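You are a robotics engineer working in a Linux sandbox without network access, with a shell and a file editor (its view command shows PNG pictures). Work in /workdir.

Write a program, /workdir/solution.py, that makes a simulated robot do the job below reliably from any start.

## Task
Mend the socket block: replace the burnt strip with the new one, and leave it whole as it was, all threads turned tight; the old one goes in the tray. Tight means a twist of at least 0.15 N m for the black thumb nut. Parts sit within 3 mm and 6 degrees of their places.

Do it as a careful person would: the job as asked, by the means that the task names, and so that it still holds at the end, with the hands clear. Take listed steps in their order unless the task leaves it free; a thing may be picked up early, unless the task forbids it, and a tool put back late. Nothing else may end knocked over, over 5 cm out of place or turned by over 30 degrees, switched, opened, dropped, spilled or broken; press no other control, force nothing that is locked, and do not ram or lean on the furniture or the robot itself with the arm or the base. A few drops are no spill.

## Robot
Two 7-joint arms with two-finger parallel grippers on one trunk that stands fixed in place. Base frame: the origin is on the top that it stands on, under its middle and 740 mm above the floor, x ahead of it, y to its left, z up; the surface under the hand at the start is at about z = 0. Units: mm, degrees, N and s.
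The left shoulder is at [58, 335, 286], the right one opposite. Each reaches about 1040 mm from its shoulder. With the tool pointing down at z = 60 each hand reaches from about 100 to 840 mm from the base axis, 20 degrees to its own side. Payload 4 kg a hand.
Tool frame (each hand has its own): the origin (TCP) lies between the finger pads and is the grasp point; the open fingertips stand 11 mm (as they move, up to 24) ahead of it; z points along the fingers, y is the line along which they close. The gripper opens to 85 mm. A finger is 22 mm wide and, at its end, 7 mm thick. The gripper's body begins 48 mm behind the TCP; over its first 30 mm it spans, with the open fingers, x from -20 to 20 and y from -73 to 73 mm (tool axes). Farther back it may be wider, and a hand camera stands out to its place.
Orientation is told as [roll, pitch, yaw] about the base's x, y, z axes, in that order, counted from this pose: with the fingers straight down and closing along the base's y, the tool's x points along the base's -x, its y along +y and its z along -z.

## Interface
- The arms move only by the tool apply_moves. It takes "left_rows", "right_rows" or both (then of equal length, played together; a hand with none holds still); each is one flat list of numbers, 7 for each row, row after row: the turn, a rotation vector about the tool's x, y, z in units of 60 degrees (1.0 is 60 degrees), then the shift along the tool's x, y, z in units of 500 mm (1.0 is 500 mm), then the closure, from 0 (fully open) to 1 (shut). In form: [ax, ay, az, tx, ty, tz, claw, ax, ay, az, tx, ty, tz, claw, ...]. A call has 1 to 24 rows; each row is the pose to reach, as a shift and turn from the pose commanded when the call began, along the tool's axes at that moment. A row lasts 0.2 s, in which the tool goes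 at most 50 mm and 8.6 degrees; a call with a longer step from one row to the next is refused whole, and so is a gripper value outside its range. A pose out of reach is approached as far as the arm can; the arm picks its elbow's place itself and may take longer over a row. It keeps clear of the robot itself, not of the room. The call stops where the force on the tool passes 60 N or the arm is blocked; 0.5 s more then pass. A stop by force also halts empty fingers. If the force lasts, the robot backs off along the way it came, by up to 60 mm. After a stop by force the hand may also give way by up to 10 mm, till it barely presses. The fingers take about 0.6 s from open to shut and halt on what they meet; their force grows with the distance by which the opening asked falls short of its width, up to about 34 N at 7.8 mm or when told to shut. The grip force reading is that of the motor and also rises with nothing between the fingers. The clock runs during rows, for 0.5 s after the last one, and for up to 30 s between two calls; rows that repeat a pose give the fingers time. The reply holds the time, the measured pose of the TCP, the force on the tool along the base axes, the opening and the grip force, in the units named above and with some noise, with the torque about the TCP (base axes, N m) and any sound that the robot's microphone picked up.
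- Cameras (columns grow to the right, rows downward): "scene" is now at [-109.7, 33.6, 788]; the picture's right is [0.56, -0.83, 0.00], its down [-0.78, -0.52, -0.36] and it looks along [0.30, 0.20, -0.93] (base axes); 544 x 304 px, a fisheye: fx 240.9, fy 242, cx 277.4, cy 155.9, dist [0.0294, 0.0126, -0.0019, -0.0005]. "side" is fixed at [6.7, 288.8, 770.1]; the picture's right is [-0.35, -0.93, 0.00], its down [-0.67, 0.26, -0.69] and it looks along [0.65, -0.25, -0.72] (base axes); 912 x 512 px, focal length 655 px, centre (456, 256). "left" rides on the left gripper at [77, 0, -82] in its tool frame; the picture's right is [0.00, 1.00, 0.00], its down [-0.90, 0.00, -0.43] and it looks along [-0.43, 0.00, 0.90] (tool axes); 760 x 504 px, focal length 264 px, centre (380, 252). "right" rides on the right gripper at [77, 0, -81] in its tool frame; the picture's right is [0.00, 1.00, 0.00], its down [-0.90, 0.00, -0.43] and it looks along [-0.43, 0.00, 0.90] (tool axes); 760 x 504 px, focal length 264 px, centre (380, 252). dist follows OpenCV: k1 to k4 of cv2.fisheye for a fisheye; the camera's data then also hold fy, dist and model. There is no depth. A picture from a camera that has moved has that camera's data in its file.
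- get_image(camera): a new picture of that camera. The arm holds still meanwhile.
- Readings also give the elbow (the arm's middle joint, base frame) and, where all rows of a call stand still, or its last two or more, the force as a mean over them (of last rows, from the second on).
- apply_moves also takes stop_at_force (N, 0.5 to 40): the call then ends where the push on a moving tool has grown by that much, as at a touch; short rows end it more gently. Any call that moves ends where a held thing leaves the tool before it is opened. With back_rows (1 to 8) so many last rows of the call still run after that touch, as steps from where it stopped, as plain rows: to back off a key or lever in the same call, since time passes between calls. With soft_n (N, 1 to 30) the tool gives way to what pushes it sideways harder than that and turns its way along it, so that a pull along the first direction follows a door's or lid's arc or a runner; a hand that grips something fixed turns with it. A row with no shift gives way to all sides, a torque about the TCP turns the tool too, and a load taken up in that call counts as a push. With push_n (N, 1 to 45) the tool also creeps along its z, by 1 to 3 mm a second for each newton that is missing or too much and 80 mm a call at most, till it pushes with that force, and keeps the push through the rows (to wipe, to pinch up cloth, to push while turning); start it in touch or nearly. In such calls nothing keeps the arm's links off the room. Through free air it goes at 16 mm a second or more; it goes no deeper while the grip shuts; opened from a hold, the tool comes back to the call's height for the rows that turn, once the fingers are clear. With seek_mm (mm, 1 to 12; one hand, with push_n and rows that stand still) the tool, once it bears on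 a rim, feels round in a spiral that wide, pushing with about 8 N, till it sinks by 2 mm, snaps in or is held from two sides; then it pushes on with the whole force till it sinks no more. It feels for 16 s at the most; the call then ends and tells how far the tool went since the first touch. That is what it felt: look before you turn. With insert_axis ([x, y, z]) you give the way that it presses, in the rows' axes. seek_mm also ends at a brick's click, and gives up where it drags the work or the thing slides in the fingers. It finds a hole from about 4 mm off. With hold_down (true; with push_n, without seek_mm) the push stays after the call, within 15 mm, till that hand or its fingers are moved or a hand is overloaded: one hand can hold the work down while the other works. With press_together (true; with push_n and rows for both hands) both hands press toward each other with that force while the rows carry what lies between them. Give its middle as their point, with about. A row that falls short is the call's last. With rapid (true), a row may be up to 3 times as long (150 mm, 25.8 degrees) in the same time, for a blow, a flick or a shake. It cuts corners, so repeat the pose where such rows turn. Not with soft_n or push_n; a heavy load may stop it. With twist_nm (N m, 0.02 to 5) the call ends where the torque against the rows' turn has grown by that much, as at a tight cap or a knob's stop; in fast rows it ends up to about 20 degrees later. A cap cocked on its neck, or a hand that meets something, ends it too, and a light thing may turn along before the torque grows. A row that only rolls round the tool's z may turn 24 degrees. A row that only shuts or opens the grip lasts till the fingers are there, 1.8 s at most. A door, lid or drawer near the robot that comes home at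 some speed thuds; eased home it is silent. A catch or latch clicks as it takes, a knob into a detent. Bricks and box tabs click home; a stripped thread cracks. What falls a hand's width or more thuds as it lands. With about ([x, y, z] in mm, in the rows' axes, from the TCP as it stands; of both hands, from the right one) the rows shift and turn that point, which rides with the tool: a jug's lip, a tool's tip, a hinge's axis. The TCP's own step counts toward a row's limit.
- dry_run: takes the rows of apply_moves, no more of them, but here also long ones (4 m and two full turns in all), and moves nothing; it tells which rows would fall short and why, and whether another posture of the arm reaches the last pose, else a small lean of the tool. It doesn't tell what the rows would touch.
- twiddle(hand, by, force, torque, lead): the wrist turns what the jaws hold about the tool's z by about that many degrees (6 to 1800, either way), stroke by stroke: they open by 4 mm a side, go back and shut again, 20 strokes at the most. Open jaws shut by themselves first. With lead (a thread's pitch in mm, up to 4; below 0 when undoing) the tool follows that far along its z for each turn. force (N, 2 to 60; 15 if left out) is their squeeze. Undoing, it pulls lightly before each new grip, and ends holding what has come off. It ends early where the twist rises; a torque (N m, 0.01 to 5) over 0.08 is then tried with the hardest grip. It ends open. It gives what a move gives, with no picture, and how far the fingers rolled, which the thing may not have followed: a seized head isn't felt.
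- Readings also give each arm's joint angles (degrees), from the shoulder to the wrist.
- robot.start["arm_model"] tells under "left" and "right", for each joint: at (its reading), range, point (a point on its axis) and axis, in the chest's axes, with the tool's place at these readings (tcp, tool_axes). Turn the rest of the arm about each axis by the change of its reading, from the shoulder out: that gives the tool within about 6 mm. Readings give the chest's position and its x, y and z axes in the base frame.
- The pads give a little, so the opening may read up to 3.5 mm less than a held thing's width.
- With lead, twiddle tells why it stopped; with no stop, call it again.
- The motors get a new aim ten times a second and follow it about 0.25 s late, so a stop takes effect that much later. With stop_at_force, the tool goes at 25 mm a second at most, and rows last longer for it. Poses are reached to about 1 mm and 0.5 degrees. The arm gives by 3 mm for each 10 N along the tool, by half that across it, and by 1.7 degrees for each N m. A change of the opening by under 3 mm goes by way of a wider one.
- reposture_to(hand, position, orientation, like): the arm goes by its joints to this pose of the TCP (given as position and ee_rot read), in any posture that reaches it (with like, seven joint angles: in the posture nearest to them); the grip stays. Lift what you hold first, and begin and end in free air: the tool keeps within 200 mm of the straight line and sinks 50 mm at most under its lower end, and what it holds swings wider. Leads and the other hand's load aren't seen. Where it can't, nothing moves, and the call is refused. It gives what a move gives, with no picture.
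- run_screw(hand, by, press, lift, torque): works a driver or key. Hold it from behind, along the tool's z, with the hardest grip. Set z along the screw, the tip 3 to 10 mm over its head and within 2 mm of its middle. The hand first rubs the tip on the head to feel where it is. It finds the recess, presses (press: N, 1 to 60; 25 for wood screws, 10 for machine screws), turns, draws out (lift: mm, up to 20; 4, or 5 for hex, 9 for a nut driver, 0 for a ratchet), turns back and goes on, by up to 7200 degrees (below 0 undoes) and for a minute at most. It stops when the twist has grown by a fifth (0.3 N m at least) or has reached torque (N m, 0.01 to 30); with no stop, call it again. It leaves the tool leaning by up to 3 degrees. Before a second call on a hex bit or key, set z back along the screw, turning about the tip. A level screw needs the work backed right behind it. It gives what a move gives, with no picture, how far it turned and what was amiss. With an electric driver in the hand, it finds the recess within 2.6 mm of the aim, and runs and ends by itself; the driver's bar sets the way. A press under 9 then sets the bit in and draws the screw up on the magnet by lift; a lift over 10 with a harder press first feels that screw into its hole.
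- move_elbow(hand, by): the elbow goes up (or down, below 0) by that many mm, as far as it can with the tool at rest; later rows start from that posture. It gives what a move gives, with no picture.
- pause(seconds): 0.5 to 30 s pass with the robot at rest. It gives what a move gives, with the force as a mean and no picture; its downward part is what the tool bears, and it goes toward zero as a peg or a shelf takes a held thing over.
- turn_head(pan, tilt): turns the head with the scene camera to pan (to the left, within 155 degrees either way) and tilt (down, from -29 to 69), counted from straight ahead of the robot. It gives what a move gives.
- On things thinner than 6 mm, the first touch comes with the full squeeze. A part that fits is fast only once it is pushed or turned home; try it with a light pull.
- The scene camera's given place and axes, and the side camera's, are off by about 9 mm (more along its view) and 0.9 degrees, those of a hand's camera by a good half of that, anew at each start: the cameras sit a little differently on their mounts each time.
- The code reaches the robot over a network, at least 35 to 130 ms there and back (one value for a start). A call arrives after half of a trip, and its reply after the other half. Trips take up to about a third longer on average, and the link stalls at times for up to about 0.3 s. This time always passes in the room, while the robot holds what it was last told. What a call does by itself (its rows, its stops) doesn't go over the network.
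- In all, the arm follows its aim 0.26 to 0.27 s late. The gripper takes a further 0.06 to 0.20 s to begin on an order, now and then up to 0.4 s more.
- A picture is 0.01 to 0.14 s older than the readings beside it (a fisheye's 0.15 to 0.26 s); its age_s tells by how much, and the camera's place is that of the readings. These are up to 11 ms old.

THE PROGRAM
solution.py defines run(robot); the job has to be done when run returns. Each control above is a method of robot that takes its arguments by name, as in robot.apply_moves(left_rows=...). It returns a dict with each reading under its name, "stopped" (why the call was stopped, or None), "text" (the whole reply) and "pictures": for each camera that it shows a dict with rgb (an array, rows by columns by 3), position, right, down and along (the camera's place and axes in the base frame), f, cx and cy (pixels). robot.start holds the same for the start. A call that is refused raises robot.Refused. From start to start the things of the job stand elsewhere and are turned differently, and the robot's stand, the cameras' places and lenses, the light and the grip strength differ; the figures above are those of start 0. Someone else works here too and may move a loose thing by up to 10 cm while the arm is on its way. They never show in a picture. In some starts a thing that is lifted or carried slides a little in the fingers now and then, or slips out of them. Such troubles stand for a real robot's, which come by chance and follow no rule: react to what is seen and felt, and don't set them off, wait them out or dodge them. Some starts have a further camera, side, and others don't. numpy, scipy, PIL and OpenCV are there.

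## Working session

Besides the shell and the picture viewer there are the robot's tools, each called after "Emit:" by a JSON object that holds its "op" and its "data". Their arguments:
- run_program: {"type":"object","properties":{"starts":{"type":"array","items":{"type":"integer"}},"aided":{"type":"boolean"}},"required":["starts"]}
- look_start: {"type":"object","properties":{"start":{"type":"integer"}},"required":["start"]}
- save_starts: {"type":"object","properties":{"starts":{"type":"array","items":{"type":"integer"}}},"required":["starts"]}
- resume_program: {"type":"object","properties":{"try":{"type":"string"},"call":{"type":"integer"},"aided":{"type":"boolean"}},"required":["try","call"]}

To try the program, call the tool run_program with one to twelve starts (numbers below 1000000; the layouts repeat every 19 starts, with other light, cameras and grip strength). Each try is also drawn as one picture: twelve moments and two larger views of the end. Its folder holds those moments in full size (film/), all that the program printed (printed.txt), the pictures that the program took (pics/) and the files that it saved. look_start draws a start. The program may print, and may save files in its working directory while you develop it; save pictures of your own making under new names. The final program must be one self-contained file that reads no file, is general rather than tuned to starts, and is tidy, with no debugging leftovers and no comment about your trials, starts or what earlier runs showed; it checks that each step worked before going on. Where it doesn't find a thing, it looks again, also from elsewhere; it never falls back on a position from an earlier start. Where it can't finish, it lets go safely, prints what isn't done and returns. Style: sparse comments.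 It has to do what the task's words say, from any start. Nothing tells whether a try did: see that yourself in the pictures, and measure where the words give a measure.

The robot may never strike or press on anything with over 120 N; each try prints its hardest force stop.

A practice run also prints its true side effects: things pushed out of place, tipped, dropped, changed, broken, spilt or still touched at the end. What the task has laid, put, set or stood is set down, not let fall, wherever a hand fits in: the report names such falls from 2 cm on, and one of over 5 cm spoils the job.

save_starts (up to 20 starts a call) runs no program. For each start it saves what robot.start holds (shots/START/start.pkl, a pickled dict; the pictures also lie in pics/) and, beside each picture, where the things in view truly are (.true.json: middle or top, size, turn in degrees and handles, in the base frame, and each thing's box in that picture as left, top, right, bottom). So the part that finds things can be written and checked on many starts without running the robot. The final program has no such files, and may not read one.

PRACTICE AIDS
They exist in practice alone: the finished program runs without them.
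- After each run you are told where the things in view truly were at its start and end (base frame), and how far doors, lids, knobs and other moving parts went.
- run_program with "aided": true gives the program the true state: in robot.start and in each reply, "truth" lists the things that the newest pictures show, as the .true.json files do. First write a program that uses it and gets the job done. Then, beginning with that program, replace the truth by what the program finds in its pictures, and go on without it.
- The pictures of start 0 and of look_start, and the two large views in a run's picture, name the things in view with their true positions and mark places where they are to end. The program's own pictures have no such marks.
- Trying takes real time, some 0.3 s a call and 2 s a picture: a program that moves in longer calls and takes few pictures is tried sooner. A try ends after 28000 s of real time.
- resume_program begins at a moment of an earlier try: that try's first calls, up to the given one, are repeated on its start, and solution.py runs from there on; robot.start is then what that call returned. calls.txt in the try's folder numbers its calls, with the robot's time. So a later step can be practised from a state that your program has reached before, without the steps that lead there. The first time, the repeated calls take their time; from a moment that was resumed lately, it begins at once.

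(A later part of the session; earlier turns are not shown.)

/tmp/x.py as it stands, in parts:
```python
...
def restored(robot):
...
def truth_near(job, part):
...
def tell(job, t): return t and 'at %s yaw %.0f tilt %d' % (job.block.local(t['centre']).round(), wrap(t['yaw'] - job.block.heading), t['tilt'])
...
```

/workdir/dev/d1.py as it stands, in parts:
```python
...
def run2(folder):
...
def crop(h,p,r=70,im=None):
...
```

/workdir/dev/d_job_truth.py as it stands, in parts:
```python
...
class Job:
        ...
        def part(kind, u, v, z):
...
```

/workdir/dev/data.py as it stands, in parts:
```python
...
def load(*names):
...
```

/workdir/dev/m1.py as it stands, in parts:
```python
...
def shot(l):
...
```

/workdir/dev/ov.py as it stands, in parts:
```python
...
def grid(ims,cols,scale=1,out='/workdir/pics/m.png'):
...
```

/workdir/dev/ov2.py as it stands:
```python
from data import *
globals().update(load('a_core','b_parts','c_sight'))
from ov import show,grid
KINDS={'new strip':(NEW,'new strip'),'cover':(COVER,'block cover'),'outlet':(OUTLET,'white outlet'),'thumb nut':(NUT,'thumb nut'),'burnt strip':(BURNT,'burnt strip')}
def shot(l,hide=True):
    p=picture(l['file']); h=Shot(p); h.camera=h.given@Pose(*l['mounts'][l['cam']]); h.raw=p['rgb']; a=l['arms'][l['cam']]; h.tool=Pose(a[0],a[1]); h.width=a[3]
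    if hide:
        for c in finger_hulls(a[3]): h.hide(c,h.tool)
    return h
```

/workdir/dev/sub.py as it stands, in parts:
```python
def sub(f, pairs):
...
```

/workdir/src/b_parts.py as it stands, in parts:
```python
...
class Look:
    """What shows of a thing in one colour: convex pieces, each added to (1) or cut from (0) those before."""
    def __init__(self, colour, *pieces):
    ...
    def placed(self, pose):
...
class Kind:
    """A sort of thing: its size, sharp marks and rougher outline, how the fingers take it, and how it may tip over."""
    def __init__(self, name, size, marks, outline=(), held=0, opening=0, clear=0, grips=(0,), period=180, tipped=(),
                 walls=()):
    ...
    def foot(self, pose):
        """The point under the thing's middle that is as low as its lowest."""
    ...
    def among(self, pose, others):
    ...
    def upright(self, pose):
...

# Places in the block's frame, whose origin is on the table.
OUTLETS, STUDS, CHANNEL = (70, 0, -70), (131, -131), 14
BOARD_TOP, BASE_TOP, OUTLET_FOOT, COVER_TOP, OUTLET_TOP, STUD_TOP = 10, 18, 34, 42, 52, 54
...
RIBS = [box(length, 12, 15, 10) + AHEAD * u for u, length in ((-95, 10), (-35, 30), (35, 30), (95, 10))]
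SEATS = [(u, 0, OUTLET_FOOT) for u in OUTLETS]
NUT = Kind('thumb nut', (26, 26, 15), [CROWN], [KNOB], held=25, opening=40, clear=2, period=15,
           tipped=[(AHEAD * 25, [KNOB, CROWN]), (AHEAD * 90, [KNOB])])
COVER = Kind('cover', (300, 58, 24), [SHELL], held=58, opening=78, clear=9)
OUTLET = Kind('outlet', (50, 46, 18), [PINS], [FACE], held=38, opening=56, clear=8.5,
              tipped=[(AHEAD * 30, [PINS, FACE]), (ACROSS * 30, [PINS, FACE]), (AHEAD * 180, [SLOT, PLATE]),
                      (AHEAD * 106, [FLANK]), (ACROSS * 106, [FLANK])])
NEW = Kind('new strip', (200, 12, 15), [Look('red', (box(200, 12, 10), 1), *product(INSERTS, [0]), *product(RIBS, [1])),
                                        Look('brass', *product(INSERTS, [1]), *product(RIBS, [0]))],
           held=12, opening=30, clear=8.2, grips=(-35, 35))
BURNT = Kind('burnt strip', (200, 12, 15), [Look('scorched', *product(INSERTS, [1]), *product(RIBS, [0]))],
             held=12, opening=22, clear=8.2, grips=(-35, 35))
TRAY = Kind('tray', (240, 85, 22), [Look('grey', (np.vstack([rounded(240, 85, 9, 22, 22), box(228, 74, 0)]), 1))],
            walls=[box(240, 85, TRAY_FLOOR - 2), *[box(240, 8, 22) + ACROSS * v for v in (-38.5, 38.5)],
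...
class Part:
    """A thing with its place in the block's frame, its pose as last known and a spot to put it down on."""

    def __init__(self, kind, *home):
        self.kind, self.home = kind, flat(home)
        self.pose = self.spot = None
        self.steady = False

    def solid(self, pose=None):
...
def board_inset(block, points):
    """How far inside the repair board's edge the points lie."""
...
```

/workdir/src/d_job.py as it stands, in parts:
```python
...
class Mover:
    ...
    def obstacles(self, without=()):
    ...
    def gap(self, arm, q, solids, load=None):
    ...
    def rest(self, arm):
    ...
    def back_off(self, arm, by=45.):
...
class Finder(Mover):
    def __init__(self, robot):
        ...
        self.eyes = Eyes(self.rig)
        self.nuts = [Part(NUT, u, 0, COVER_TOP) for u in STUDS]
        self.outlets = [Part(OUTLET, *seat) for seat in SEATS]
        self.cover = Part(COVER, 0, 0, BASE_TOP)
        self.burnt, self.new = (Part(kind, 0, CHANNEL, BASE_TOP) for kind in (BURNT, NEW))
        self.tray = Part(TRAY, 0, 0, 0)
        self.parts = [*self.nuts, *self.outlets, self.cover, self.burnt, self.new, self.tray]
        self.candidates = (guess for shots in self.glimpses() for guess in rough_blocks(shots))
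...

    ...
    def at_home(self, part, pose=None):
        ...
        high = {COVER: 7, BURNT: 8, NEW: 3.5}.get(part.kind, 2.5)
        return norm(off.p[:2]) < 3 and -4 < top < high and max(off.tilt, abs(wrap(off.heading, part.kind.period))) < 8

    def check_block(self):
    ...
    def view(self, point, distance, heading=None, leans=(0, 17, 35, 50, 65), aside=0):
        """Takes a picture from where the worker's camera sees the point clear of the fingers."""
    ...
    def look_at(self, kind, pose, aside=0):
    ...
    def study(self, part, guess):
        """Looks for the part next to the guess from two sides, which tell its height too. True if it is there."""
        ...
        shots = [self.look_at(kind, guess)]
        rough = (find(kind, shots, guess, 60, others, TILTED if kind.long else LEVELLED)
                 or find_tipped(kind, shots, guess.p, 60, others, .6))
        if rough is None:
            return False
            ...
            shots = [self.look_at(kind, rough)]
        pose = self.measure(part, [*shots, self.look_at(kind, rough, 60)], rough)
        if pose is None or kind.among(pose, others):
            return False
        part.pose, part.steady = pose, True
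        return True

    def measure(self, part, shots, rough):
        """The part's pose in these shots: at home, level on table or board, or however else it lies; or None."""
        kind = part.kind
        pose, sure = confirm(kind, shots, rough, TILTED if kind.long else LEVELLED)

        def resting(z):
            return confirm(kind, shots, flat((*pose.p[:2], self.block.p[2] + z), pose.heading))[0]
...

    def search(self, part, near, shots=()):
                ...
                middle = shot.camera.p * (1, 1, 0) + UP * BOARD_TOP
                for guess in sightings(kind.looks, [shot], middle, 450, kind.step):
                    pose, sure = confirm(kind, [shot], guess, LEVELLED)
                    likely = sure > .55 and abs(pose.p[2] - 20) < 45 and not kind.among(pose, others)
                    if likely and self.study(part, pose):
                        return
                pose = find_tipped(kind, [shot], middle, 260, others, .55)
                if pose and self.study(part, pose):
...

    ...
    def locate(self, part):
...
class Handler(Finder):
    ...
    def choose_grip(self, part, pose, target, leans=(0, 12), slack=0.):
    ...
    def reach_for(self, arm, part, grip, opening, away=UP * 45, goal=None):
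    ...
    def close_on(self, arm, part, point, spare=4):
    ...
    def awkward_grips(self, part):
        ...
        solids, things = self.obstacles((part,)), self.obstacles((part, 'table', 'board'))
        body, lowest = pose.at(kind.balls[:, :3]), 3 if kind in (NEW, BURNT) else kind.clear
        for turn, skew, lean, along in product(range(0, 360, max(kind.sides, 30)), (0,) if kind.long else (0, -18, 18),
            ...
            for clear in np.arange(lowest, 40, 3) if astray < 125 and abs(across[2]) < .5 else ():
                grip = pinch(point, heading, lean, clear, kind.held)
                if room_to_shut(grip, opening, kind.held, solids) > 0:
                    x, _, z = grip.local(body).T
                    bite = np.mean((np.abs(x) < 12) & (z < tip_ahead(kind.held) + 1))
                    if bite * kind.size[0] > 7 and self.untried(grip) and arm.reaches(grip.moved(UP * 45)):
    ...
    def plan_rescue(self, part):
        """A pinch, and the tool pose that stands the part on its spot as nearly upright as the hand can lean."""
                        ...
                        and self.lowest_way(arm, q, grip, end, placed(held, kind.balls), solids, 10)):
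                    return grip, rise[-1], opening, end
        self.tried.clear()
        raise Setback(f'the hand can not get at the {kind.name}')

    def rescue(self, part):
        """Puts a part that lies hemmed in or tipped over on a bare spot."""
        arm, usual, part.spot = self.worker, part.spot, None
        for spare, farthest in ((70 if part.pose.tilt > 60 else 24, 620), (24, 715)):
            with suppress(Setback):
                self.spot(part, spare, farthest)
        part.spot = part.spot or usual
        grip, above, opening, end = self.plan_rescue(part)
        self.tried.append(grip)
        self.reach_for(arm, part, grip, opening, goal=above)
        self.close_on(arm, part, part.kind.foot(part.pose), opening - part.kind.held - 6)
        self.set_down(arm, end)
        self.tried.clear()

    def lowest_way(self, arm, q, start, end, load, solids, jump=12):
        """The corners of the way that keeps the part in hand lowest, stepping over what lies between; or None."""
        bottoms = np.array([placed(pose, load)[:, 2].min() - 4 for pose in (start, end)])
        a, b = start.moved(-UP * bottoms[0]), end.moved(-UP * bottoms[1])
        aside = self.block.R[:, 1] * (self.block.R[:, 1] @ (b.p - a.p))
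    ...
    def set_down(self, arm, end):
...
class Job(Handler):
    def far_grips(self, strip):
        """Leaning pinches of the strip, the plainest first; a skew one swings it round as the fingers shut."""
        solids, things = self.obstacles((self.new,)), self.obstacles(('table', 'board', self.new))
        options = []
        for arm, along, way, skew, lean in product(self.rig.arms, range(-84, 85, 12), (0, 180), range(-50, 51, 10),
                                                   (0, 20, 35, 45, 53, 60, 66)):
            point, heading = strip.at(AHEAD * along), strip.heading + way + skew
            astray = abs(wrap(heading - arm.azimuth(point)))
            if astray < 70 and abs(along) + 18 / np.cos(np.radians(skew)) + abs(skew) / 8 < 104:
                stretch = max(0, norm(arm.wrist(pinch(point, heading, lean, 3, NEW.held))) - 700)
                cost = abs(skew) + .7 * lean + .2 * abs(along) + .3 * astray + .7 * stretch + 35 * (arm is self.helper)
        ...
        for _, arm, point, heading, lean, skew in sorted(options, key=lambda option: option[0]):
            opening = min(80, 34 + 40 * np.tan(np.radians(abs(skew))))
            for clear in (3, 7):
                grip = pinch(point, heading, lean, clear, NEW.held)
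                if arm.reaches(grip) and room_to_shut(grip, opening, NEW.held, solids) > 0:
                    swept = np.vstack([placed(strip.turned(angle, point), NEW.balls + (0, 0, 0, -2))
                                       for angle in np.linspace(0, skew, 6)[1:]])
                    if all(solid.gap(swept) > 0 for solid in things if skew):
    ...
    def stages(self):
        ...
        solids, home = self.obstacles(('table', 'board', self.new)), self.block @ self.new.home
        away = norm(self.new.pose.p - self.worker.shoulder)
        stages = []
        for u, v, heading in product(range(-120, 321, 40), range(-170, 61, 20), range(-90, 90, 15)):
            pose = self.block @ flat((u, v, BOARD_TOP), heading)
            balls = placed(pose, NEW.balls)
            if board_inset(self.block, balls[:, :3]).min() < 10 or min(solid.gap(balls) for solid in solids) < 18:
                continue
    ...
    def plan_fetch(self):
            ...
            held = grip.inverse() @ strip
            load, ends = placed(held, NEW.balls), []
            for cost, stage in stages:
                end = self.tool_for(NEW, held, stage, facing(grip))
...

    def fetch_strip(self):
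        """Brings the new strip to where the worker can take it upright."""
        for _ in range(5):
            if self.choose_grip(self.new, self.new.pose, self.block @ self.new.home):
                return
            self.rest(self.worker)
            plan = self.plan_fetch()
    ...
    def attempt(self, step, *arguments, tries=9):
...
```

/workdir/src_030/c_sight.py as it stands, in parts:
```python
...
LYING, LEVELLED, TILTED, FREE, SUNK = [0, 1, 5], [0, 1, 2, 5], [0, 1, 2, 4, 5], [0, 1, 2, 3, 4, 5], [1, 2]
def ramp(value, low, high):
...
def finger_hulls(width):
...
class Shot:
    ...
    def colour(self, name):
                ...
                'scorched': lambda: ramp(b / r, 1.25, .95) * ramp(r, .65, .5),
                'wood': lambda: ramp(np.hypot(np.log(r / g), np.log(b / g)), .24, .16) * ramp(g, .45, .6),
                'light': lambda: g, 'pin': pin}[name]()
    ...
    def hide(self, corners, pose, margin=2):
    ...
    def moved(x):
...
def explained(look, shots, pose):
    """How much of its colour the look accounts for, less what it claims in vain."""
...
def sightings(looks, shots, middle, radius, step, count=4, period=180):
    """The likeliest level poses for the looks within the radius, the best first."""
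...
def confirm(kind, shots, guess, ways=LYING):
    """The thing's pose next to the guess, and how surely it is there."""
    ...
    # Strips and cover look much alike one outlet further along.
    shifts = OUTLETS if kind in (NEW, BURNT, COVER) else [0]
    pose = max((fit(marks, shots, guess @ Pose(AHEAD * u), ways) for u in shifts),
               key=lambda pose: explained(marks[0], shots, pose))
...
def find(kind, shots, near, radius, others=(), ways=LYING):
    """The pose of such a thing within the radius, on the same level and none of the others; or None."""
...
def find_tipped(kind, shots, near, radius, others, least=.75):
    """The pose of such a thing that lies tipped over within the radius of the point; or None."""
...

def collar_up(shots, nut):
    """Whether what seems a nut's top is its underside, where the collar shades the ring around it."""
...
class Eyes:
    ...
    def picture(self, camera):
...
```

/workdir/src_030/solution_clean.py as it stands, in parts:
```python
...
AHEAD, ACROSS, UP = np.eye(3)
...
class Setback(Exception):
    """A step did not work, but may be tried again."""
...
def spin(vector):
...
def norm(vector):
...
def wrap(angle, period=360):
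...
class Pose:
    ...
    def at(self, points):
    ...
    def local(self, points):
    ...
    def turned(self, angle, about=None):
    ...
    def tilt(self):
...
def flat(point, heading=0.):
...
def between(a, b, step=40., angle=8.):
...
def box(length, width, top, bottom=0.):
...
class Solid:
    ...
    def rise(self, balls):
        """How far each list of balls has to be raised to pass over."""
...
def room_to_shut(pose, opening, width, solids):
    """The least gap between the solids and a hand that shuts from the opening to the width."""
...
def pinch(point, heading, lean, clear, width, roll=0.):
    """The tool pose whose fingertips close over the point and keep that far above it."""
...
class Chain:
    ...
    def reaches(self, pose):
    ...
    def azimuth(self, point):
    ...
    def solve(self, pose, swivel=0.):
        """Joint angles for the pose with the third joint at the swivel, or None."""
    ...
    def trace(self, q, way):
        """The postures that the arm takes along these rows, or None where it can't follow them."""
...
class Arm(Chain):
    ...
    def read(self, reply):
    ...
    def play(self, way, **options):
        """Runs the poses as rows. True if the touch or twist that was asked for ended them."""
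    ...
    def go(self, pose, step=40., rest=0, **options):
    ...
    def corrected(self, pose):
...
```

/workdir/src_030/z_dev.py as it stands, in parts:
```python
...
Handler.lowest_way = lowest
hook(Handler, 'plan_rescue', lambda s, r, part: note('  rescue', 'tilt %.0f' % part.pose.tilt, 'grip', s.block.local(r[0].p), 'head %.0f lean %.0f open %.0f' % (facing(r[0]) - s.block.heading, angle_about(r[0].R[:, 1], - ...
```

```bash
cd /workdir/dev; cat > /tmp/a.py <<'E'
import sys; sys.path.insert(0,'/workdir/dev')
from d1 import *
L=run2('033_start100'); ims=[]
for i,p in ((1,(373,-70,22)),(4,(657,22,16)),(5,(657,22,16)),(12,(656,109,36))): ims.append(crop(shot(L[i]),p,150))
grid(ims,4,1.25)
h=shot(L[4]); 
for p in ((657,25,22),(692,18,22),(657,17,20),(727,25,22),(657,0,10),(657,35,10)):
    c=h.pixels(np.array(p,float)).round().astype(int); print(p,h.rgb[c[1],c[0]].round(2),[round(float(h.colour(k)[c[1],c[0]]),2) for k in ('scorched','black')])
h=shot(L[1])
for p in ((373,-70,25),(408,-70,29),(373,-90,14)):
    c=h.pixels(np.array(p,float)).round().astype(int); print(p,h.rgb[c[1],c[0]].round(2),[round(float(h.colour(k)[c[1],c[0]]),2) for k in ('scorched','black')])
E
python3 /tmp/a.py
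```

```text
(657, 25, 22) [0.29 0.33 0.42] [0.0, 1.0]
(692, 18, 22) [0.24 0.28 0.36] [0.0, 1.0]
(657, 17, 20) [0.27 0.27 0.23] [1.0, 0.78]
(727, 25, 22) [0.29 0.3  0.41] [0.0, 1.0]
(657, 0, 10) [1.05 1.06 1.11] [0.0, 0.0]
(657, 35, 10) [0.52 0.54 0.57] [0.44, 0.43]
(373, -70, 25) [0.22 0.18 0.12] [1.0, 0.66]
(408, -70, 29) [0.29 0.32 0.43] [0.0, 1.0]
(373, -90, 14) [0.58 0.7  0.97] [0.0, 0.8]
```

View /workdir/pics/m.png

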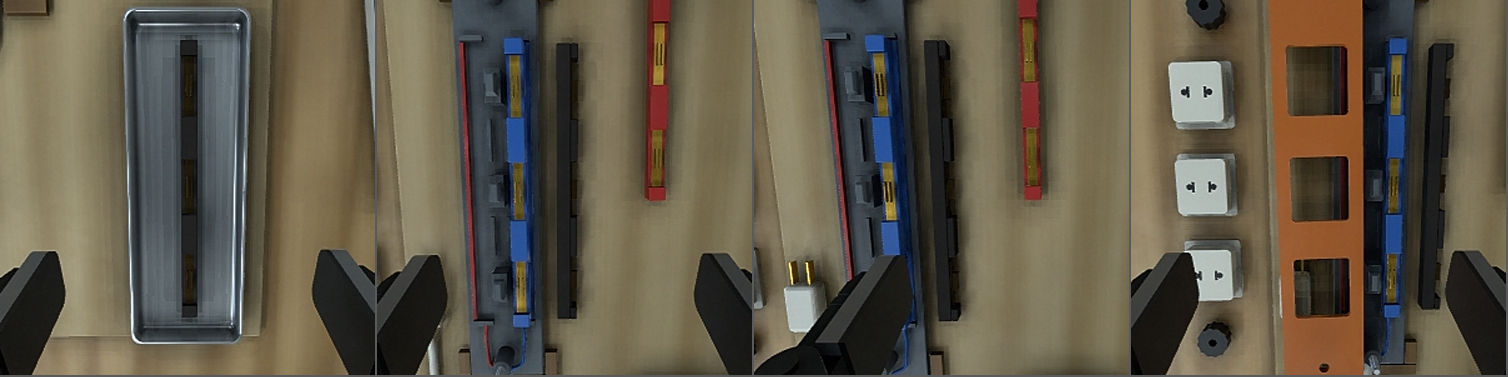

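```bash
cd /workdir; cat > /tmp/e.py <<'E'
import sys; sys.path.insert(0,'/workdir/dev')
from sub import sub
sub('/workdir/src/b_parts.py',[
("""# Places in the block's frame""","""def fallen(strip, look, roll):
    \"\"\"The sort of thing that a strip is when it has rolled over by that angle.\"\"\"
    lie = Pose(np.zeros(3), spin(AHEAD * roll))
    size = np.abs(lie.R @ strip.size).round()
    kind = Kind(strip.name, size, [look.placed(lie.moved(-strip.foot(lie)))], held=size[1], opening=26, clear=5,
                grips=strip.grips)
    kind.roll = roll
    return kind


# Places in the block's frame"""),
("""TRAY = Kind(""","""BARE_NEW, BARE_BURNT = Look('red', (box(200, 12, 10), 1), *product(RIBS, [1])), Look('charred', (box(200, 11, 14), 1))
FALLEN = {NEW: [fallen(NEW, BARE_NEW, roll) for roll in (90, -90, 180)], BURNT: [fallen(BURNT, BARE_BURNT, 90)]}
TRAY = Kind("""),
("""        self.kind, self.home = kind, flat(home)
""","""        self.kind, self.lies, self.home = kind, [kind, *FALLEN.get(kind, ())], flat(home)
"""),
])
sub('/workdir/src/c_sight.py',[
("""                'wood': lambda""","""                'charred': lambda: ramp(g, .52, .38),
                'wood': lambda"""),
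("""    shifts = OUTLETS if kind in (NEW, BURNT, COVER) else [0]
""","""    shifts = OUTLETS if kind.long and kind.held else [0]
"""),
("""def collar_up(""","""def likeliest_lie(lies, shots, rough):
    \"\"\"The way of lying that accounts best for the shots, with its pose and how sure that is.\"\"\"
    fits = [(lie, *confirm(lie, shots, rough, TILTED if lie.long else LEVELLED)) for lie in lies]
    return max([fits[0], *[entry for entry in fits[1:] if entry[2] > .8]],
               key=lambda entry: explained(entry[0].marks[0], shots, entry[1]))


def collar_up("""),
])
sub('/workdir/src/d_job.py',[
("""        return norm(off.p[:2]) < 3 and -4 < top < high and max(off.tilt, abs(wrap(off.heading, part.kind.period))) < 8
""","""        askew = max(off.tilt, abs(wrap(off.heading, part.kind.period)))
        return part.kind is part.lies[0] and norm(off.p[:2]) < 3 and -4 < top < high and askew < 8
"""),
("""        rough = (find(kind, shots, guess, 60, others, TILTED if kind.long else LEVELLED)
                 or find_tipped(kind, shots, guess.p, 60, others, .6))
""","""        level = (find(lie, shots, guess, 60, others, TILTED if kind.long else LEVELLED) for lie in part.lies)
        rough = next(filter(None, level), None) or find_tipped(kind, shots, guess.p, 60, others, .6)
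"""),
("""        pose = self.measure(part, [*shots, self.look_at(kind, rough, 60)], rough)
        if pose is None or kind.among(pose, others):
            return False
""","""        pose = self.measure(part, [*shots, self.look_at(kind, rough, 60)], rough)
        if pose is None or kind.among(pose, others):
            part.kind = kind
            return False
"""),
("""        kind = part.kind
        pose, sure = confirm(kind, shots, rough, TILTED if kind.long else LEVELLED)

""","""        kind, pose, sure = likeliest_lie(part.lies, shots, rough)
        part.kind = kind

"""),
("""                for guess in sightings(kind.looks, [shot], middle, 450, kind.step):
                    pose, sure = confirm(kind, [shot], guess, LEVELLED)
                    likely = sure > .55 and abs(pose.p[2] - 20) < 45 and not kind.among(pose, others)
                    if likely and self.study(part, pose):
                        return
""","""                for lie in part.lies[:2]:
                    for guess in sightings(lie.looks, [shot], middle, 450, lie.step):
                        pose, sure = confirm(lie, [shot], guess, LEVELLED)
                        likely = sure > .55 and abs(pose.p[2] - 20) < 45 and not kind.among(pose, others)
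                        if likely and self.study(part, pose):
                            return
"""),
("""3 if kind in (NEW, BURNT) else kind.clear""","""3 if kind.size[1] < 20 else kind.clear"""),
])
E
python3 /tmp/e.py; cd dev; cat > m3.py <<'E'
from d1 import *
import time
G=load('a_core','b_parts','c_sight','d_job'); globals().update(G)
def shot(l):
    p=picture(l['file']); h=G['Shot'](p); h.camera=h.given@Pose(*l['mounts'][l['cam']]); a=l['arms'][l['cam']]
    for c in finger_hulls(a[3]): h.hide(c,Pose(a[0],a[1]))
    return h
import re
for r in sys.argv[1:]:
    L=run2(r); lines=open(f'/workdir/runs/{r}/trace.txt').read().split('\n'); pics=[]; out=[]
    for line in lines:
        m=re.match(r'\d+ picture (\d+)',line)
        if m: pics.append(int(m.group(1)))
        m=re.match(r'## \d+ +study (new|burnt) strip True \[(.*?)\] (\S+) tilt.*truetilt (\d+)',line)
        if m:
            l=L[pics[-1]]; B=flat(*l['block']); rough=B@flat([float(x) for x in m.group(2).split()],float(m.group(3))); K=NEW if m.group(1)=='new' else BURNT
            shots=[shot(L[i]) for i in pics[-2:]]; lies=[K,*FALLEN[K]]
            fits=[(lie,*confirm(lie,shots,rough,TILTED)) for lie in lies]; k,p,s=likeliest_lie(lies,shots,rough)
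            t=[t for t in l['truth'] if K.name in t['name']][0]
            print(r[4:],m.group(1),'true',m.group(4),'at',B.local(t['centre']).round(),'->',lies.index(k),'err',(p.at(UP*k.size[2]/2)-t['centre']).round(1),' '.join('%.2f/%d'%(s,explained(k.marks[0],shots,p)) for k,p,s in fits),flush=True)
E
export OPENBLAS_NUM_THREADS=1; (python3 m3.py 031_start100 033_start100 028_start100 028_start102 028_start104 028_start105 > /tmp/s1.txt 2>&1 & python3 m3.py 028_start107 028_start109 028_start117 028_start125 028_start78 > /tmp/s2.txt 2>&1; wait); cat /tmp/s1.txt /tmp/s2.txt | sed -E 's/ +/ /g; s/start//'
```

```text
100 new true 0 at [ -2. -71. 18.] -> 0 err [ 1. 0.6 -1. ] 0.94/1636 0.64/371 0.66/439 0.70/723
100 new true 0 at [-0. 14. 26.] -> 0 err [ 1. -0.1 0.8] 0.86/1839 0.76/1346 0.68/907 0.72/1220
100 new true 90 at [ -0. -48. 16.] -> 1 err [ 0.1 0.7 -0.8] 0.70/1455 0.95/3019 0.84/2280 0.90/2665
100 burnt true 90 at [ -1. -49. 16.] -> 1 err [ 0.6 -0.4 0.7] 0.91/1060 0.97/4614
100 new true 0 at [ 172. -143. 18.] -> 0 err [ 1.3 0. -0.4] 0.94/1655 0.64/395 0.66/479 0.70/735
100 new true 0 at [ 92. -112. 18.] -> 0 err [ 0.3 0.4 -0.5] 0.95/1750 0.67/551 0.64/460 0.71/831
100 burnt true 1 at [-2. 14. 28.] -> 1 err [ 0.3 -1.6 1.6] 0.91/1054 0.86/4037
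100 burnt true 0 at [-284. -140. 22.] -> 1 err [ 2.9 -1. -3.5] 0.96/1115 0.95/3561
100 new true 0 at [-0. 14. 26.] -> 0 err [1.3 0. 0.2] 0.87/1822 0.74/1201 0.68/872 0.72/1122
102 new true 0 at [251. -46. 18.] -> 0 err [ 0.5 -0.3 -0.7] 0.95/1546 0.63/289 0.65/359 0.70/634
102 new true 0 at [161. -69. 18.] -> 0 err [ 0. -0.8 -0.1] 0.93/1506 0.63/303 0.65/335 0.69/585
102 burnt true 0 at [-283. -139. 22.] -> 1 err [ 1.5 -0.7 -2.8] 0.96/1078 0.94/3366
102 new true 0 at [-1. 14. 26.] -> 0 err [ 0.8 -0.4 2. ] 0.87/1739 0.75/1217 0.68/856 0.71/1097
104 new true 0 at [267. -41. 18.] -> 0 err [ 0.1 0.6 -0.1] 0.90/1044 0.63/112 0.60/59 0.66/267
104 new true 0 at [ 41. -110. 18.] -> 0 err [-0.9 0.4 -0.6] 0.92/1170 0.61/126 0.64/182 0.67/331
104 burnt true 0 at [-283. -138. 22.] -> 1 err [ 0.9 -0. -4.3] 0.96/970 0.94/2947
104 new true 0 at [ 1. 14. 26.] -> 0 err [-0.8 0.4 1. ] 0.89/1510 0.72/846 0.66/538 0.69/763
105 new true 0 at [281. -56. 18.] -> 0 err [-0.6 -0.1 -0.1] 0.93/1535 0.68/513 0.63/311 0.70/633
105 new true 0 at [ 40. -90. 18.] -> 0 err [-0.7 -0.3 0.8] 0.92/1413 0.66/373 0.63/240 0.68/525
105 burnt true 0 at [-282. -140. 22.] -> 1 err [ 0.4 -0.5 -3.6] 0.95/998 0.94/3271
105 new true 0 at [ 1. 14. 26.] -> 0 err [-1.1 -0.2 1.5] 0.87/1735 0.68/804 0.74/1121 0.70/1005
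107 new true 0 at [236. -6. 18.] -> 0 err [ 0.7 -0.1 -1.3] 0.93/1598 0.68/540 0.66/449 0.70/666
107 new true 0 at [ 41. -110. 18.] -> 0 err [ 0.3 -0.6 -0.1] 0.93/1464 0.65/326 0.63/292 0.69/569
107 burnt true 0 at [-283. -138. 22.] -> 1 err [ 1.5 -1.3 -2.5] 0.96/1109 0.95/3381
107 new true 0 at [-0. 14. 26.] -> 0 err [ 0.1 0.2 -0.5] 0.86/1528 0.67/652 0.72/973 0.70/885
109 new true 0 at [ 37. -169. 17.] -> 0 err [-0.9 0.9 0.1] 0.93/1353 0.65/291 0.62/193 0.68/462
109 burnt true 0 at [-282. -139. 21.] -> 1 err [ 0.2 -0. -2.5] 0.96/1034 0.95/3179
109 new true 0 at [ 2. 14. 25.] -> 0 err [-1. 0.9 0.8] 0.88/1486 0.66/551 0.72/873 0.69/782
117 new true 6 at [ 310. -212. 16.] -> 0 err [-0.4 0.3 -0.9] 0.94/1698 0.65/452 0.67/498 0.71/800
117 new true 0 at [ 120. -151. 18.] -> 0 err [-0.3 0.5 -0.2] 0.93/1547 0.66/397 0.63/328 0.69/642
117 burnt true 0 at [-282. -140. 22.] -> 1 err [ 0.7 -0.7 -2.1] 0.96/1067 0.94/3306
117 new true 0 at [ 1. 12. 26.] -> 0 err [-0.5 0.9 1. ] 0.85/1587 0.66/701 0.74/1090 0.70/1001
125 new true 0 at [ 107. -102. 18.] -> 0 err [ 0.1 -0.2 -0.3] 0.93/1333 0.62/188 0.65/285 0.68/437
125 burnt true 0 at [-284. -137. 22.] -> 1 err [ 1.9 -0.9 -3.9] 0.96/1065 0.94/3155
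125 new true 0 at [ 15. -85. 18.] -> 0 err [ 0.3 -0.7 -0.6] 0.92/1300 0.62/204 0.65/282 0.67/428
125 new true 0 at [-0. 14. 26.] -> 0 err [ 0.3 -0.4 0.8] 0.86/1600 0.75/1138 0.67/701 0.71/999
78 new true 0 at [218. -85. 17.] -> 0 err [-0.7 -0.2 0.9] 0.91/1392 0.63/243 0.65/309 0.68/529
78 burnt true 0 at [-282. -138. 21.] -> 1 err [ 0.9 0.2 -1.8] 0.96/1099 0.94/3111
78 new true 0 at [ 0. 14. 25.] -> 0 err [-0.8 -0.1 0.5] 0.87/1521 0.72/926 0.66/619 0.69/829
```

```bash
cd /workdir; cat > /tmp/e.py <<'E'
import sys; sys.path.insert(0,'/workdir/dev')
from sub import sub
sub('/workdir/src/b_parts.py',[
("""def fallen(strip, look, roll):
    \"\"\"The sort of thing that a strip is when it has rolled over by that angle.\"\"\"
    lie = Pose(np.zeros(3), spin(AHEAD * roll))
    size = np.abs(lie.R @ strip.size).round()
    kind = Kind(strip.name, size, [look.placed(lie.moved(-strip.foot(lie)))], held=size[1], opening=26, clear=5,
                grips=strip.grips)
    kind.roll = roll
    return kind


""",""),
("""BARE_NEW, BARE_BURNT = Look('red', (box(200, 12, 10), 1), *product(RIBS, [1])), Look('charred', (box(200, 11, 14), 1))
FALLEN = {NEW: [fallen(NEW, BARE_NEW, roll) for roll in (90, -90, 180)], BURNT: [fallen(BURNT, BARE_BURNT, 90)]}
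""","""# A strip that has rolled over is a plain bar. The new one rolls back toward the listed sides.
BAR = Look('red', (box(200, 12, 10), 1), *product(RIBS, [1]))
ROLLED = {Kind(NEW.name, size, [BAR.placed(Pose(shift, spin(AHEAD * roll)))], held=size[1], opening=28, clear=5,
               grips=NEW.grips): sides
          for roll, size, shift, sides in ((90, (200, 15, 12), (0, 7.5, 6), [1]), (-90, (200, 15, 12), (0, -7.5, 6), [-1]),
                                           (180, NEW.size, (0, 0, 15), [1, -1]))}
SCRAP = Kind(BURNT.name, (200, 13.5, 13.5), [Look('charred', (box(200, 13.5, 13.5), 1))],
             held=13.5, opening=28, clear=5, grips=BURNT.grips)
"""),
("""    def __init__(self, kind, *home):
        self.kind, self.lies, self.home = kind, [kind, *FALLEN.get(kind, ())], flat(home)
""","""    def __init__(self, kind, home, fallen=()):
        self.kind, self.lies, self.home = kind, [kind, *fallen], flat(home)
"""),
])
s=open('/workdir/src/c_sight.py').read(); a=s.index('def likeliest_lie'); b=s.index('def collar_up('); open('/workdir/src/c_sight.py','w').write(s[:a]+s[b:])
sub('/workdir/src/d_job.py',[
("""        self.nuts = [Part(NUT, u, 0, COVER_TOP) for u in STUDS]
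        self.outlets = [Part(OUTLET, *seat) for seat in SEATS]
        self.cover = Part(COVER, 0, 0, BASE_TOP)
        self.burnt, self.new = (Part(kind, 0, CHANNEL, BASE_TOP) for kind in (BURNT, NEW))
        self.tray = Part(TRAY, 0, 0, 0)
""","""        self.nuts = [Part(NUT, (u, 0, COVER_TOP)) for u in STUDS]
        self.outlets = [Part(OUTLET, seat) for seat in SEATS]
        self.cover = Part(COVER, (0, 0, BASE_TOP))
        self.burnt = Part(BURNT, (0, CHANNEL, BASE_TOP), [SCRAP])
        self.new = Part(NEW, (0, CHANNEL, BASE_TOP), ROLLED)
        self.tray = Part(TRAY, (0, 0, 0))
"""),
("""        kind, pose, sure = likeliest_lie(part.lies, shots, rough)
        part.kind = kind

""","""        fits = [(lie, *confirm(lie, shots, rough, TILTED if lie.long else LEVELLED)) for lie in part.lies]
        part.kind, pose, sure = fits[0]
        if sure < .8 or not self.at_home(part, pose):
            fits[1:] = [entry for entry in fits[1:] if entry[2] > .8]
            part.kind, pose, sure = max(fits, key=lambda entry: explained(entry[0].marks[0], shots, entry[1]))
        kind = part.kind

"""),
# fetching any lie
("""        solids, things = self.obstacles((self.new,)), self.obstacles(('table', 'board', self.new))
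        options = []
        for arm, along, way, skew, lean in product(self.rig.arms, range(-84, 85, 12), (0, 180), range(-50, 51, 10),
                                                   (0, 20, 35, 45, 53, 60, 66)):
""","""        solids, things = self.obstacles((self.new,)), self.obstacles(('table', 'board', self.new))
        kind, options = self.new.kind, []
        for arm, along, way, skew, lean in product(self.rig.arms, range(-84, 85, 12) if kind is NEW else (-84, *kind.grips, 84),
                                                   (0, 180), range(-50, 51, 10), (0, 20, 35, 45, 53, 60, 66)):
"""),
("""pinch(point, heading, lean, 3, NEW.held))) - 700)""","""pinch(point, heading, lean, 3, kind.held))) - 700)"""),
("""                grip = pinch(point, heading, lean, clear, NEW.held)
                if arm.reaches(grip) and room_to_shut(grip, opening, NEW.held, solids) > 0:
                    swept = np.vstack([placed(strip.turned(angle, point), NEW.balls + (0, 0, 0, -2))
""","""                grip = pinch(point, heading, lean, clear, kind.held)
                if arm.reaches(grip) and room_to_shut(grip, opening, kind.held, solids) > 0:
                    swept = np.vstack([placed(strip.turned(angle, point), kind.balls + (0, 0, 0, -2))
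"""),
("""            opening = min(80, 34 + 40 * np.tan(np.radians(abs(skew))))
            for clear in (3, 7):
""","""            for clear, spare in ((3, 22), (7, 22), (3, 8)):
                opening = min(80, kind.held + spare + 40 * np.tan(np.radians(abs(skew))))
"""),
("""min(solid.gap(balls) for solid in solids) < 18:""","""min(solid.gap(balls) for solid in solids) < room:"""),
("""        away = norm(self.new.pose.p - self.worker.shoulder)
        stages = []
""","""        away, stages = norm(self.new.pose.p - self.worker.shoulder), []
        room = 18 if self.new.kind is NEW else 28
"""),
("""            load, ends = placed(held, NEW.balls), []
""","""            load, ends = placed(held, self.new.kind.balls), []
"""),
("""        \"\"\"Brings the new strip to where the worker can take it upright.\"\"\"
        for _ in range(5):
            if self.choose_grip(self.new, self.new.pose, self.block @ self.new.home):
                return
""","""        \"\"\"Brings the new strip to where the worker can take it, the right way up.\"\"\"
        for _ in range(6):
            if self.new.kind is NEW and self.choose_grip(self.new, self.new.pose, self.block @ self.new.home):
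                return
            if self.roll_back():
                self.locate(self.new)
                continue
"""),
("""    def fetch_strip(self):
""","""    def roll_back(self):
        \"\"\"Tips a fallen strip over its edge with the shut fingers. False if there is no room for that.\"\"\"
        arm, strip = self.worker, self.new
        _, width, height = strip.kind.size
        solids, things = self.obstacles((strip,)), self.obstacles(('table', 'board', strip))
        heading = strip.pose.heading + 180 * (abs(wrap(strip.pose.heading - arm.azimuth(strip.pose.p))) > 90)
        touch = np.array([0, -width, height - DEEP])
        arc = [touch - 6 * ACROSS, *[spin(-AHEAD * angle * SWEEP) @ touch * (1, 1, 1) + SLIDE * ACROSS for angle in range(0, 61, 10)]]
        if FLAT: arc = [touch - 6 * ACROSS, *[touch + (0, k * 3, k * 3 * SLOPE) for k in range(7)]]
        for side, along in product(ROLLED.get(strip.kind, ()), strip.kind.grips):
            way = [pinch(strip.pose.at((along, side * (y + width / 2 - 7.5), z)), heading, 0, 0, 0) for _, y, z in arc]
            landed = placed(strip.pose @ Pose(ACROSS * side * 18), strip.kind.balls)
            if (all(solid.gap(landed) > 0 for solid in things) and room_to_shut(way[0], 0, 0, solids) > 2
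                    and board_inset(self.block, landed[:, :3]).min() > 4 and arm.solve(way[0].moved(UP * 45)) is not None):
                self.reach_for(arm, strip, way[0], 0.)
                strip.steady = False
                arm.play([arm.corrected(pose) for pose in way[1:]], stop_at_force=4)
                self.back_off(arm)
                return True
        return False

    def fetch_strip(self):
"""),
])
E
python3 /tmp/e.py; cat > dev/x_roll.py <<'E'
DEEP, SWEEP, SLIDE, FLAT, SLOPE = 3.5, 1, 1.5, False, 0
def run(robot):
    job = restored(robot); part = job.new; part.pose = job.block @ flat((0, -48, 10)); part.steady = False
    job.check_block(); job.locate(part); print('lie', part.lies.index(part.kind))
    _rb = job.roll_back
    def rb():
        r = _rb()
        if r: job.view(part.pose.p, 240, job.block.heading); print('rolled', tell(job, truth_near(job, part)))
        return r
    job.roll_back = rb
    try: job.attempt(job.fit, part, 5, 5, tries=2)
    except Stuck: print('   STUCK', tell(job, truth_near(job, part))); return
    print('   fitted', tell(job, truth_near(job, part)))
E
bash dev/mk.sh 028_start100 10 dev/x_roll.py; tail -2 runs/031_start100/calls.txt; grep -n "picture 14" -B3 runs/031_start100/trace.txt | cut -c1-100; grep " 772\.\| 771\.\| 770\." runs/031_start100/calls.txt
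```

```text
call 416
2040 solution.py
544 843.2 s apply_moves
545 849.4 s apply_moves
182-   aim left 620.36 36.75 124.37 622.70 36.70 123.40 620.36 36.75 124.37 622.70 36.80 124.10 1.00
183-89 771.4 l travel<view  p[680.1, 35.9, 147.6] w85.3 g0 f[0.6, 0.2, 0.1] tq[-0.02, -0.01, 0.0]  
184-   aim left 620.36 36.75 124.37 622.70 36.80 124.10 678.53 36.15 147.25 680.10 35.90 147.60 2.00
185:91 picture 14 ['view']
508 771.4 s apply_moves
509 772.5 s pause
510 772.5 s get_image
```

Emit:
{"op": "resume_program", "data": {"try": "031_start100", "call": 510, "aided": true}}

```text
start 100: the program ran to its end; ended at 816 s after 30 calls; force stops 0; side effects: none; picture: runs/034_start100/film.png
truly, at the start (base frame, mm): new strip middle [828.0, -73.0, 18.0], turned 180.0 degrees; orange block cover middle [655.0, 70.0, 30.0], turned 180.0 degrees; white outlet middle [725.0, 70.0, 43.0], turned 180.0 degrees; white outlet middle [655.0, 70.0, 43.0], turned 180.0 degrees; white outlet middle [585.0, 70.0, 43.0], turned 180.0 degrees; black thumb nut middle [786.0, 70.0, 49.0], turned -180.0 degrees; black thumb nut middle [524.0, 70.0, 49.0], turned -180.0 degrees; tray top [372.0, -68.0, 14.0], turned 0.0 degrees; tray middle [372.0, -68.0, 21.0], turned -180.0 degrees; socket block leaflet middle [573.0, -285.0, 133.0], turned -171.0 degrees; plywood repair board middle [655.0, 10.0, 8.0], turned -180.0 degrees; grey socket block base middle [630.0, 92.0, 32.0], turned 180.0 degrees
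truly, at the end (base frame, mm): blue contact strip middle [656.0, 55.0, 26.0], turned 180.0 degrees; new strip middle [657.0, 22.0, 16.0], turned -180.0 degrees; orange block cover middle [655.0, 290.0, 12.0], turned -180.0 degrees; white outlet middle [725.0, 198.0, 9.0], turned -179.0 degrees; white outlet middle [656.0, 199.0, 9.0], turned -180.0 degrees; white outlet middle [585.0, 198.0, 9.0], turned -180.0 degrees; black thumb nut middle [785.0, 190.0, 8.0], turned -126.0 degrees; black thumb nut middle [526.0, 199.0, 8.0], turned -82.0 degrees; burnt strip middle [373.0, -70.0, 22.0], turned -180.0 degrees; tray top [373.0, -68.0, 14.0], turned 0.0 degrees; socket block leaflet middle [573.0, -285.0, 133.0], turned -171.0 degrees
786 lie 1
799 Setback: neither hand can get at the new strip.
813 Setback: neither hand can get at the new strip.
816    STUCK at [ -0. -48.  16.] yaw -180 tilt 90
```

```bash
cd /workdir; cat > /tmp/e.py <<'E'
import sys; sys.path.insert(0,'/workdir/dev')
from sub import sub
sub('/workdir/src/d_job.py',[
("""                    return grip, rise[-1], opening, end
        self.tried.clear()
        raise Setback(f'the hand can not get at the {kind.name}')
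""","""                    return grip, rise[-1], opening, end
        return None

    def drag(self, part):
        \"\"\"Draws a part that no pinch fits round toward the most room, with the shut fingers on top of it.\"\"\"
        arm, kind, things = self.worker, part.kind, self.obstacles(('table', 'board', part))
        self.tried.clear()
        balls = placed(part.pose, kind.balls)
        shifts = [30 * spin(UP * (part.pose.heading + turn))[:, 0] for turn in range(0, 360, 30)]
        shift = max(shifts, key=lambda by: sum(min(solid.gap(balls + (*by * k, 0)) for solid in things) for k in (.3, 1)))
        point = part.pose.at((kind.grips[0], 0, kind.size[2] / 2))
        point[2] = balls[:, 2].max() + 4
        top = pinch(point, arm.azimuth(point), 0, 0, 0)
        if arm.solve(top) is None or room_to_shut(top, 0, 0, things) < 0:
            raise Setback(f'the hand can not get at the {kind.name}')
        self.reach_for(arm, part, top.moved(UP * 6), 0.)
        part.steady = False
        if arm.go(arm.aim.moved(-UP * 14), 2, stop_at_force=2):
            arm.push(between(arm.aim, arm.aim.moved(shift), 4), 4)
            arm.aim = arm.pose
        self.back_off(arm)
"""),
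("""        grip, above, opening, end = self.plan_rescue(part)
""","""        plan = self.plan_rescue(part)
        if plan is None:
            return self.drag(part)
        grip, above, opening, end = plan
"""),
("""            if self.roll_back():
                self.locate(self.new)
                continue
            self.rest(self.worker)
            plan = self.plan_fetch()
            if plan is None:
                self.tried.clear()
                raise Setback('neither hand can get at the new strip')
            arm, grip, point, opening, away, start, end = plan
            self.tried.append(grip)
            self.reach_for(arm, self.new, grip, opening, away, start)
            self.close_on(arm, self.new, point)
            self.set_down(arm, end)
            self.rest(self.helper)
            self.locate(self.new)
        raise Setback('the new strip is still out of reach')
""","""            if not (self.roll_back() or self.restage()):
                self.drag(self.new)
            self.locate(self.new)
        raise Setback('the new strip is still not ready to hand')
"""),
("""    def roll_back(self):
""","""    def restage(self):
        \"\"\"Moves the new strip to a better place. False if neither hand can.\"\"\"
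        self.rest(self.worker)
        plan = self.plan_fetch()
        if plan is None:
            return False
        arm, grip, point, opening, away, start, end = plan
        self.tried.append(grip)
        self.reach_for(arm, self.new, grip, opening, away, start)
        self.close_on(arm, self.new, point)
        self.set_down(arm, end)
        self.rest(self.helper)
        return True

    def roll_back(self):
"""),
])
sub('/workdir/src/z_dev.py',[("lambda s, r, part: note('  rescue'","lambda s, r, part: r and note('  rescue'")])
E
python3 /tmp/e.py; bash dev/mk.sh 028_start100 10 dev/x_roll.py
```

```text
call 416
2063 solution.py
```

Emit:
{"op": "resume_program", "data": {"try": "031_start100", "call": 510, "aided": true}}

```text
start 100: the program ran to its end; ended at 1142 s after 258 calls; force stops 0; side effects: none; picture: runs/035_start100/film.png
truly, at the start (base frame, mm): new strip middle [828.0, -73.0, 18.0], turned 180.0 degrees; orange block cover middle [655.0, 70.0, 30.0], turned 180.0 degrees; white outlet middle [725.0, 70.0, 43.0], turned 180.0 degrees; white outlet middle [655.0, 70.0, 43.0], turned 180.0 degrees; white outlet middle [585.0, 70.0, 43.0], turned 180.0 degrees; black thumb nut middle [786.0, 70.0, 49.0], turned -180.0 degrees; black thumb nut middle [524.0, 70.0, 49.0], turned -180.0 degrees; tray top [372.0, -68.0, 14.0], turned 0.0 degrees; tray middle [372.0, -68.0, 21.0], turned -180.0 degrees; socket block leaflet middle [573.0, -285.0, 133.0], turned -171.0 degrees; plywood repair board middle [655.0, 10.0, 8.0], turned -180.0 degrees; grey socket block base middle [630.0, 92.0, 32.0], turned 180.0 degrees
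truly, at the end (base frame, mm): blue contact strip middle [656.0, 55.0, 26.0], turned 180.0 degrees; new strip middle [655.0, -18.0, 16.0], turned 179.0 degrees; orange block cover middle [655.0, 290.0, 12.0], turned -180.0 degrees; white outlet middle [725.0, 198.0, 9.0], turned -179.0 degrees; white outlet middle [656.0, 199.0, 9.0], turned -180.0 degrees; white outlet middle [585.0, 198.0, 9.0], turned -180.0 degrees; black thumb nut middle [785.0, 190.0, 8.0], turned -126.0 degrees; black thumb nut middle [526.0, 199.0, 8.0], turned -82.0 degrees; burnt strip middle [373.0, -70.0, 22.0], turned -180.0 degrees; tray top [373.0, -68.0, 14.0], turned 0.0 degrees; plywood repair board middle [656.0, 10.0, 8.0], turned -180.0 degrees; grey socket block base middle [632.0, 92.0, 32.0], turned 180.0 degrees; socket block leaflet middle [573.0, -285.0, 133.0], turned -171.0 degrees; tray middle [373.0, -68.0, 21.0], turned -180.0 degrees
785 lie 1
842 rolled at [ -1. -82.  16.] yaw 172 tilt 90
866 rolled at [ -0. -81.  16.] yaw 172 tilt 90
892 rolled at [ -0. -80.  16.] yaw 171 tilt 90
918 rolled at [ -0. -80.  16.] yaw 171 tilt 90
941 rolled at [ -0. -78.  16.] yaw 170 tilt 90
948 Setback: the new strip is still not ready to hand.
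973 rolled at [  0. -77.  16.] yaw 170 tilt 90
997 rolled at [  1. -75.  16.] yaw 169 tilt 90
1030 rolled at [  1. -72.  16.] yaw 167 tilt 90
1103 rolled at [ -2. -89.  16.] yaw -180 tilt 90
1128 rolled at [ -2. -88.  16.] yaw 179 tilt 90
1137 Setback: the new strip is still not ready to hand.
1142    STUCK at [ -2. -88.  16.] yaw 179 tilt 90
```

```bash
cd /workdir && ls && wc -l src/*.py src_030/*.py && cat dev/build.sh && ls dev | head -80 && ls runs 2>/dev/null | tail -20
```

```text
dev
pics
runs
shots
solution.py
src
src_014
src_016
src_020
src_022
src_023
src_027
src_028
src_030
start0
tools_layout.py
   393 src/a_core.py
   125 src/b_parts.py
   320 src/c_sight.py
    40 src/c_truth.py
  1078 src/d_job.py
   106 src/z_dev.py
   393 src_030/a_core.py
   114 src_030/b_parts.py
   319 src_030/c_sight.py
    40 src_030/c_truth.py
  1022 src_030/d_job.py
  1848 src_030/solution_clean.py
   106 src_030/z_dev.py
  5904 total
cd /workdir; cat src/a_core.py src/b_parts.py src/c_sight.py src/d_job.py > solution.py
[ "$1" = dev ] && cat src/z_dev.py >> solution.py
[ -n "$2" ] && cat $2 >> solution.py
python3 -c "import ast;ast.parse(open('solution.py').read())"; wc -l solution.py
allfake.sh
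build.sh
c1.py
c2.py
cal0.py
col.py
d1.py
d5.py
d6.py
d7.py
d8.py
d9.py
d_job_truth.py
data.py
e1.py
e10.py
e11.py
e2.py
e3.py
e4.py
e5.py
e6.py
e7.py
e8.py
e9.py
fake.py
k1.py
k2.py
k3.py
k4.py
k5.py
k6.py
kin.py
lib0.py
lib1.py
m1.py
m2.py
m3.py
mk.sh
model.py
mont.py
o2.py
ortho.py
ov.py
ov2.py
pr.sh
st1.py
stress.py
sub.py
t1.py
t2.py
t3.py
t4.py
t5.py
t6.py
t_core.py
tr.py
u1.py
u2.py
u3.py
u4.py
u5.py
x_116.py
x_b.py
x_cov.py
x_model.py
x_nut.py
x_roll.py
x_slip.py
x_slip0.py
x_stat.py
x_state.py
x_strip.py
028_start87
028_start96
029_start116
030_start133
030_start134
030_start135
030_start136
030_start137
030_start138
030_start139
030_start140
030_start141
030_start142
030_start143
030_start144
031_start100
032_start100
033_start100
034_start100
035_start100
```

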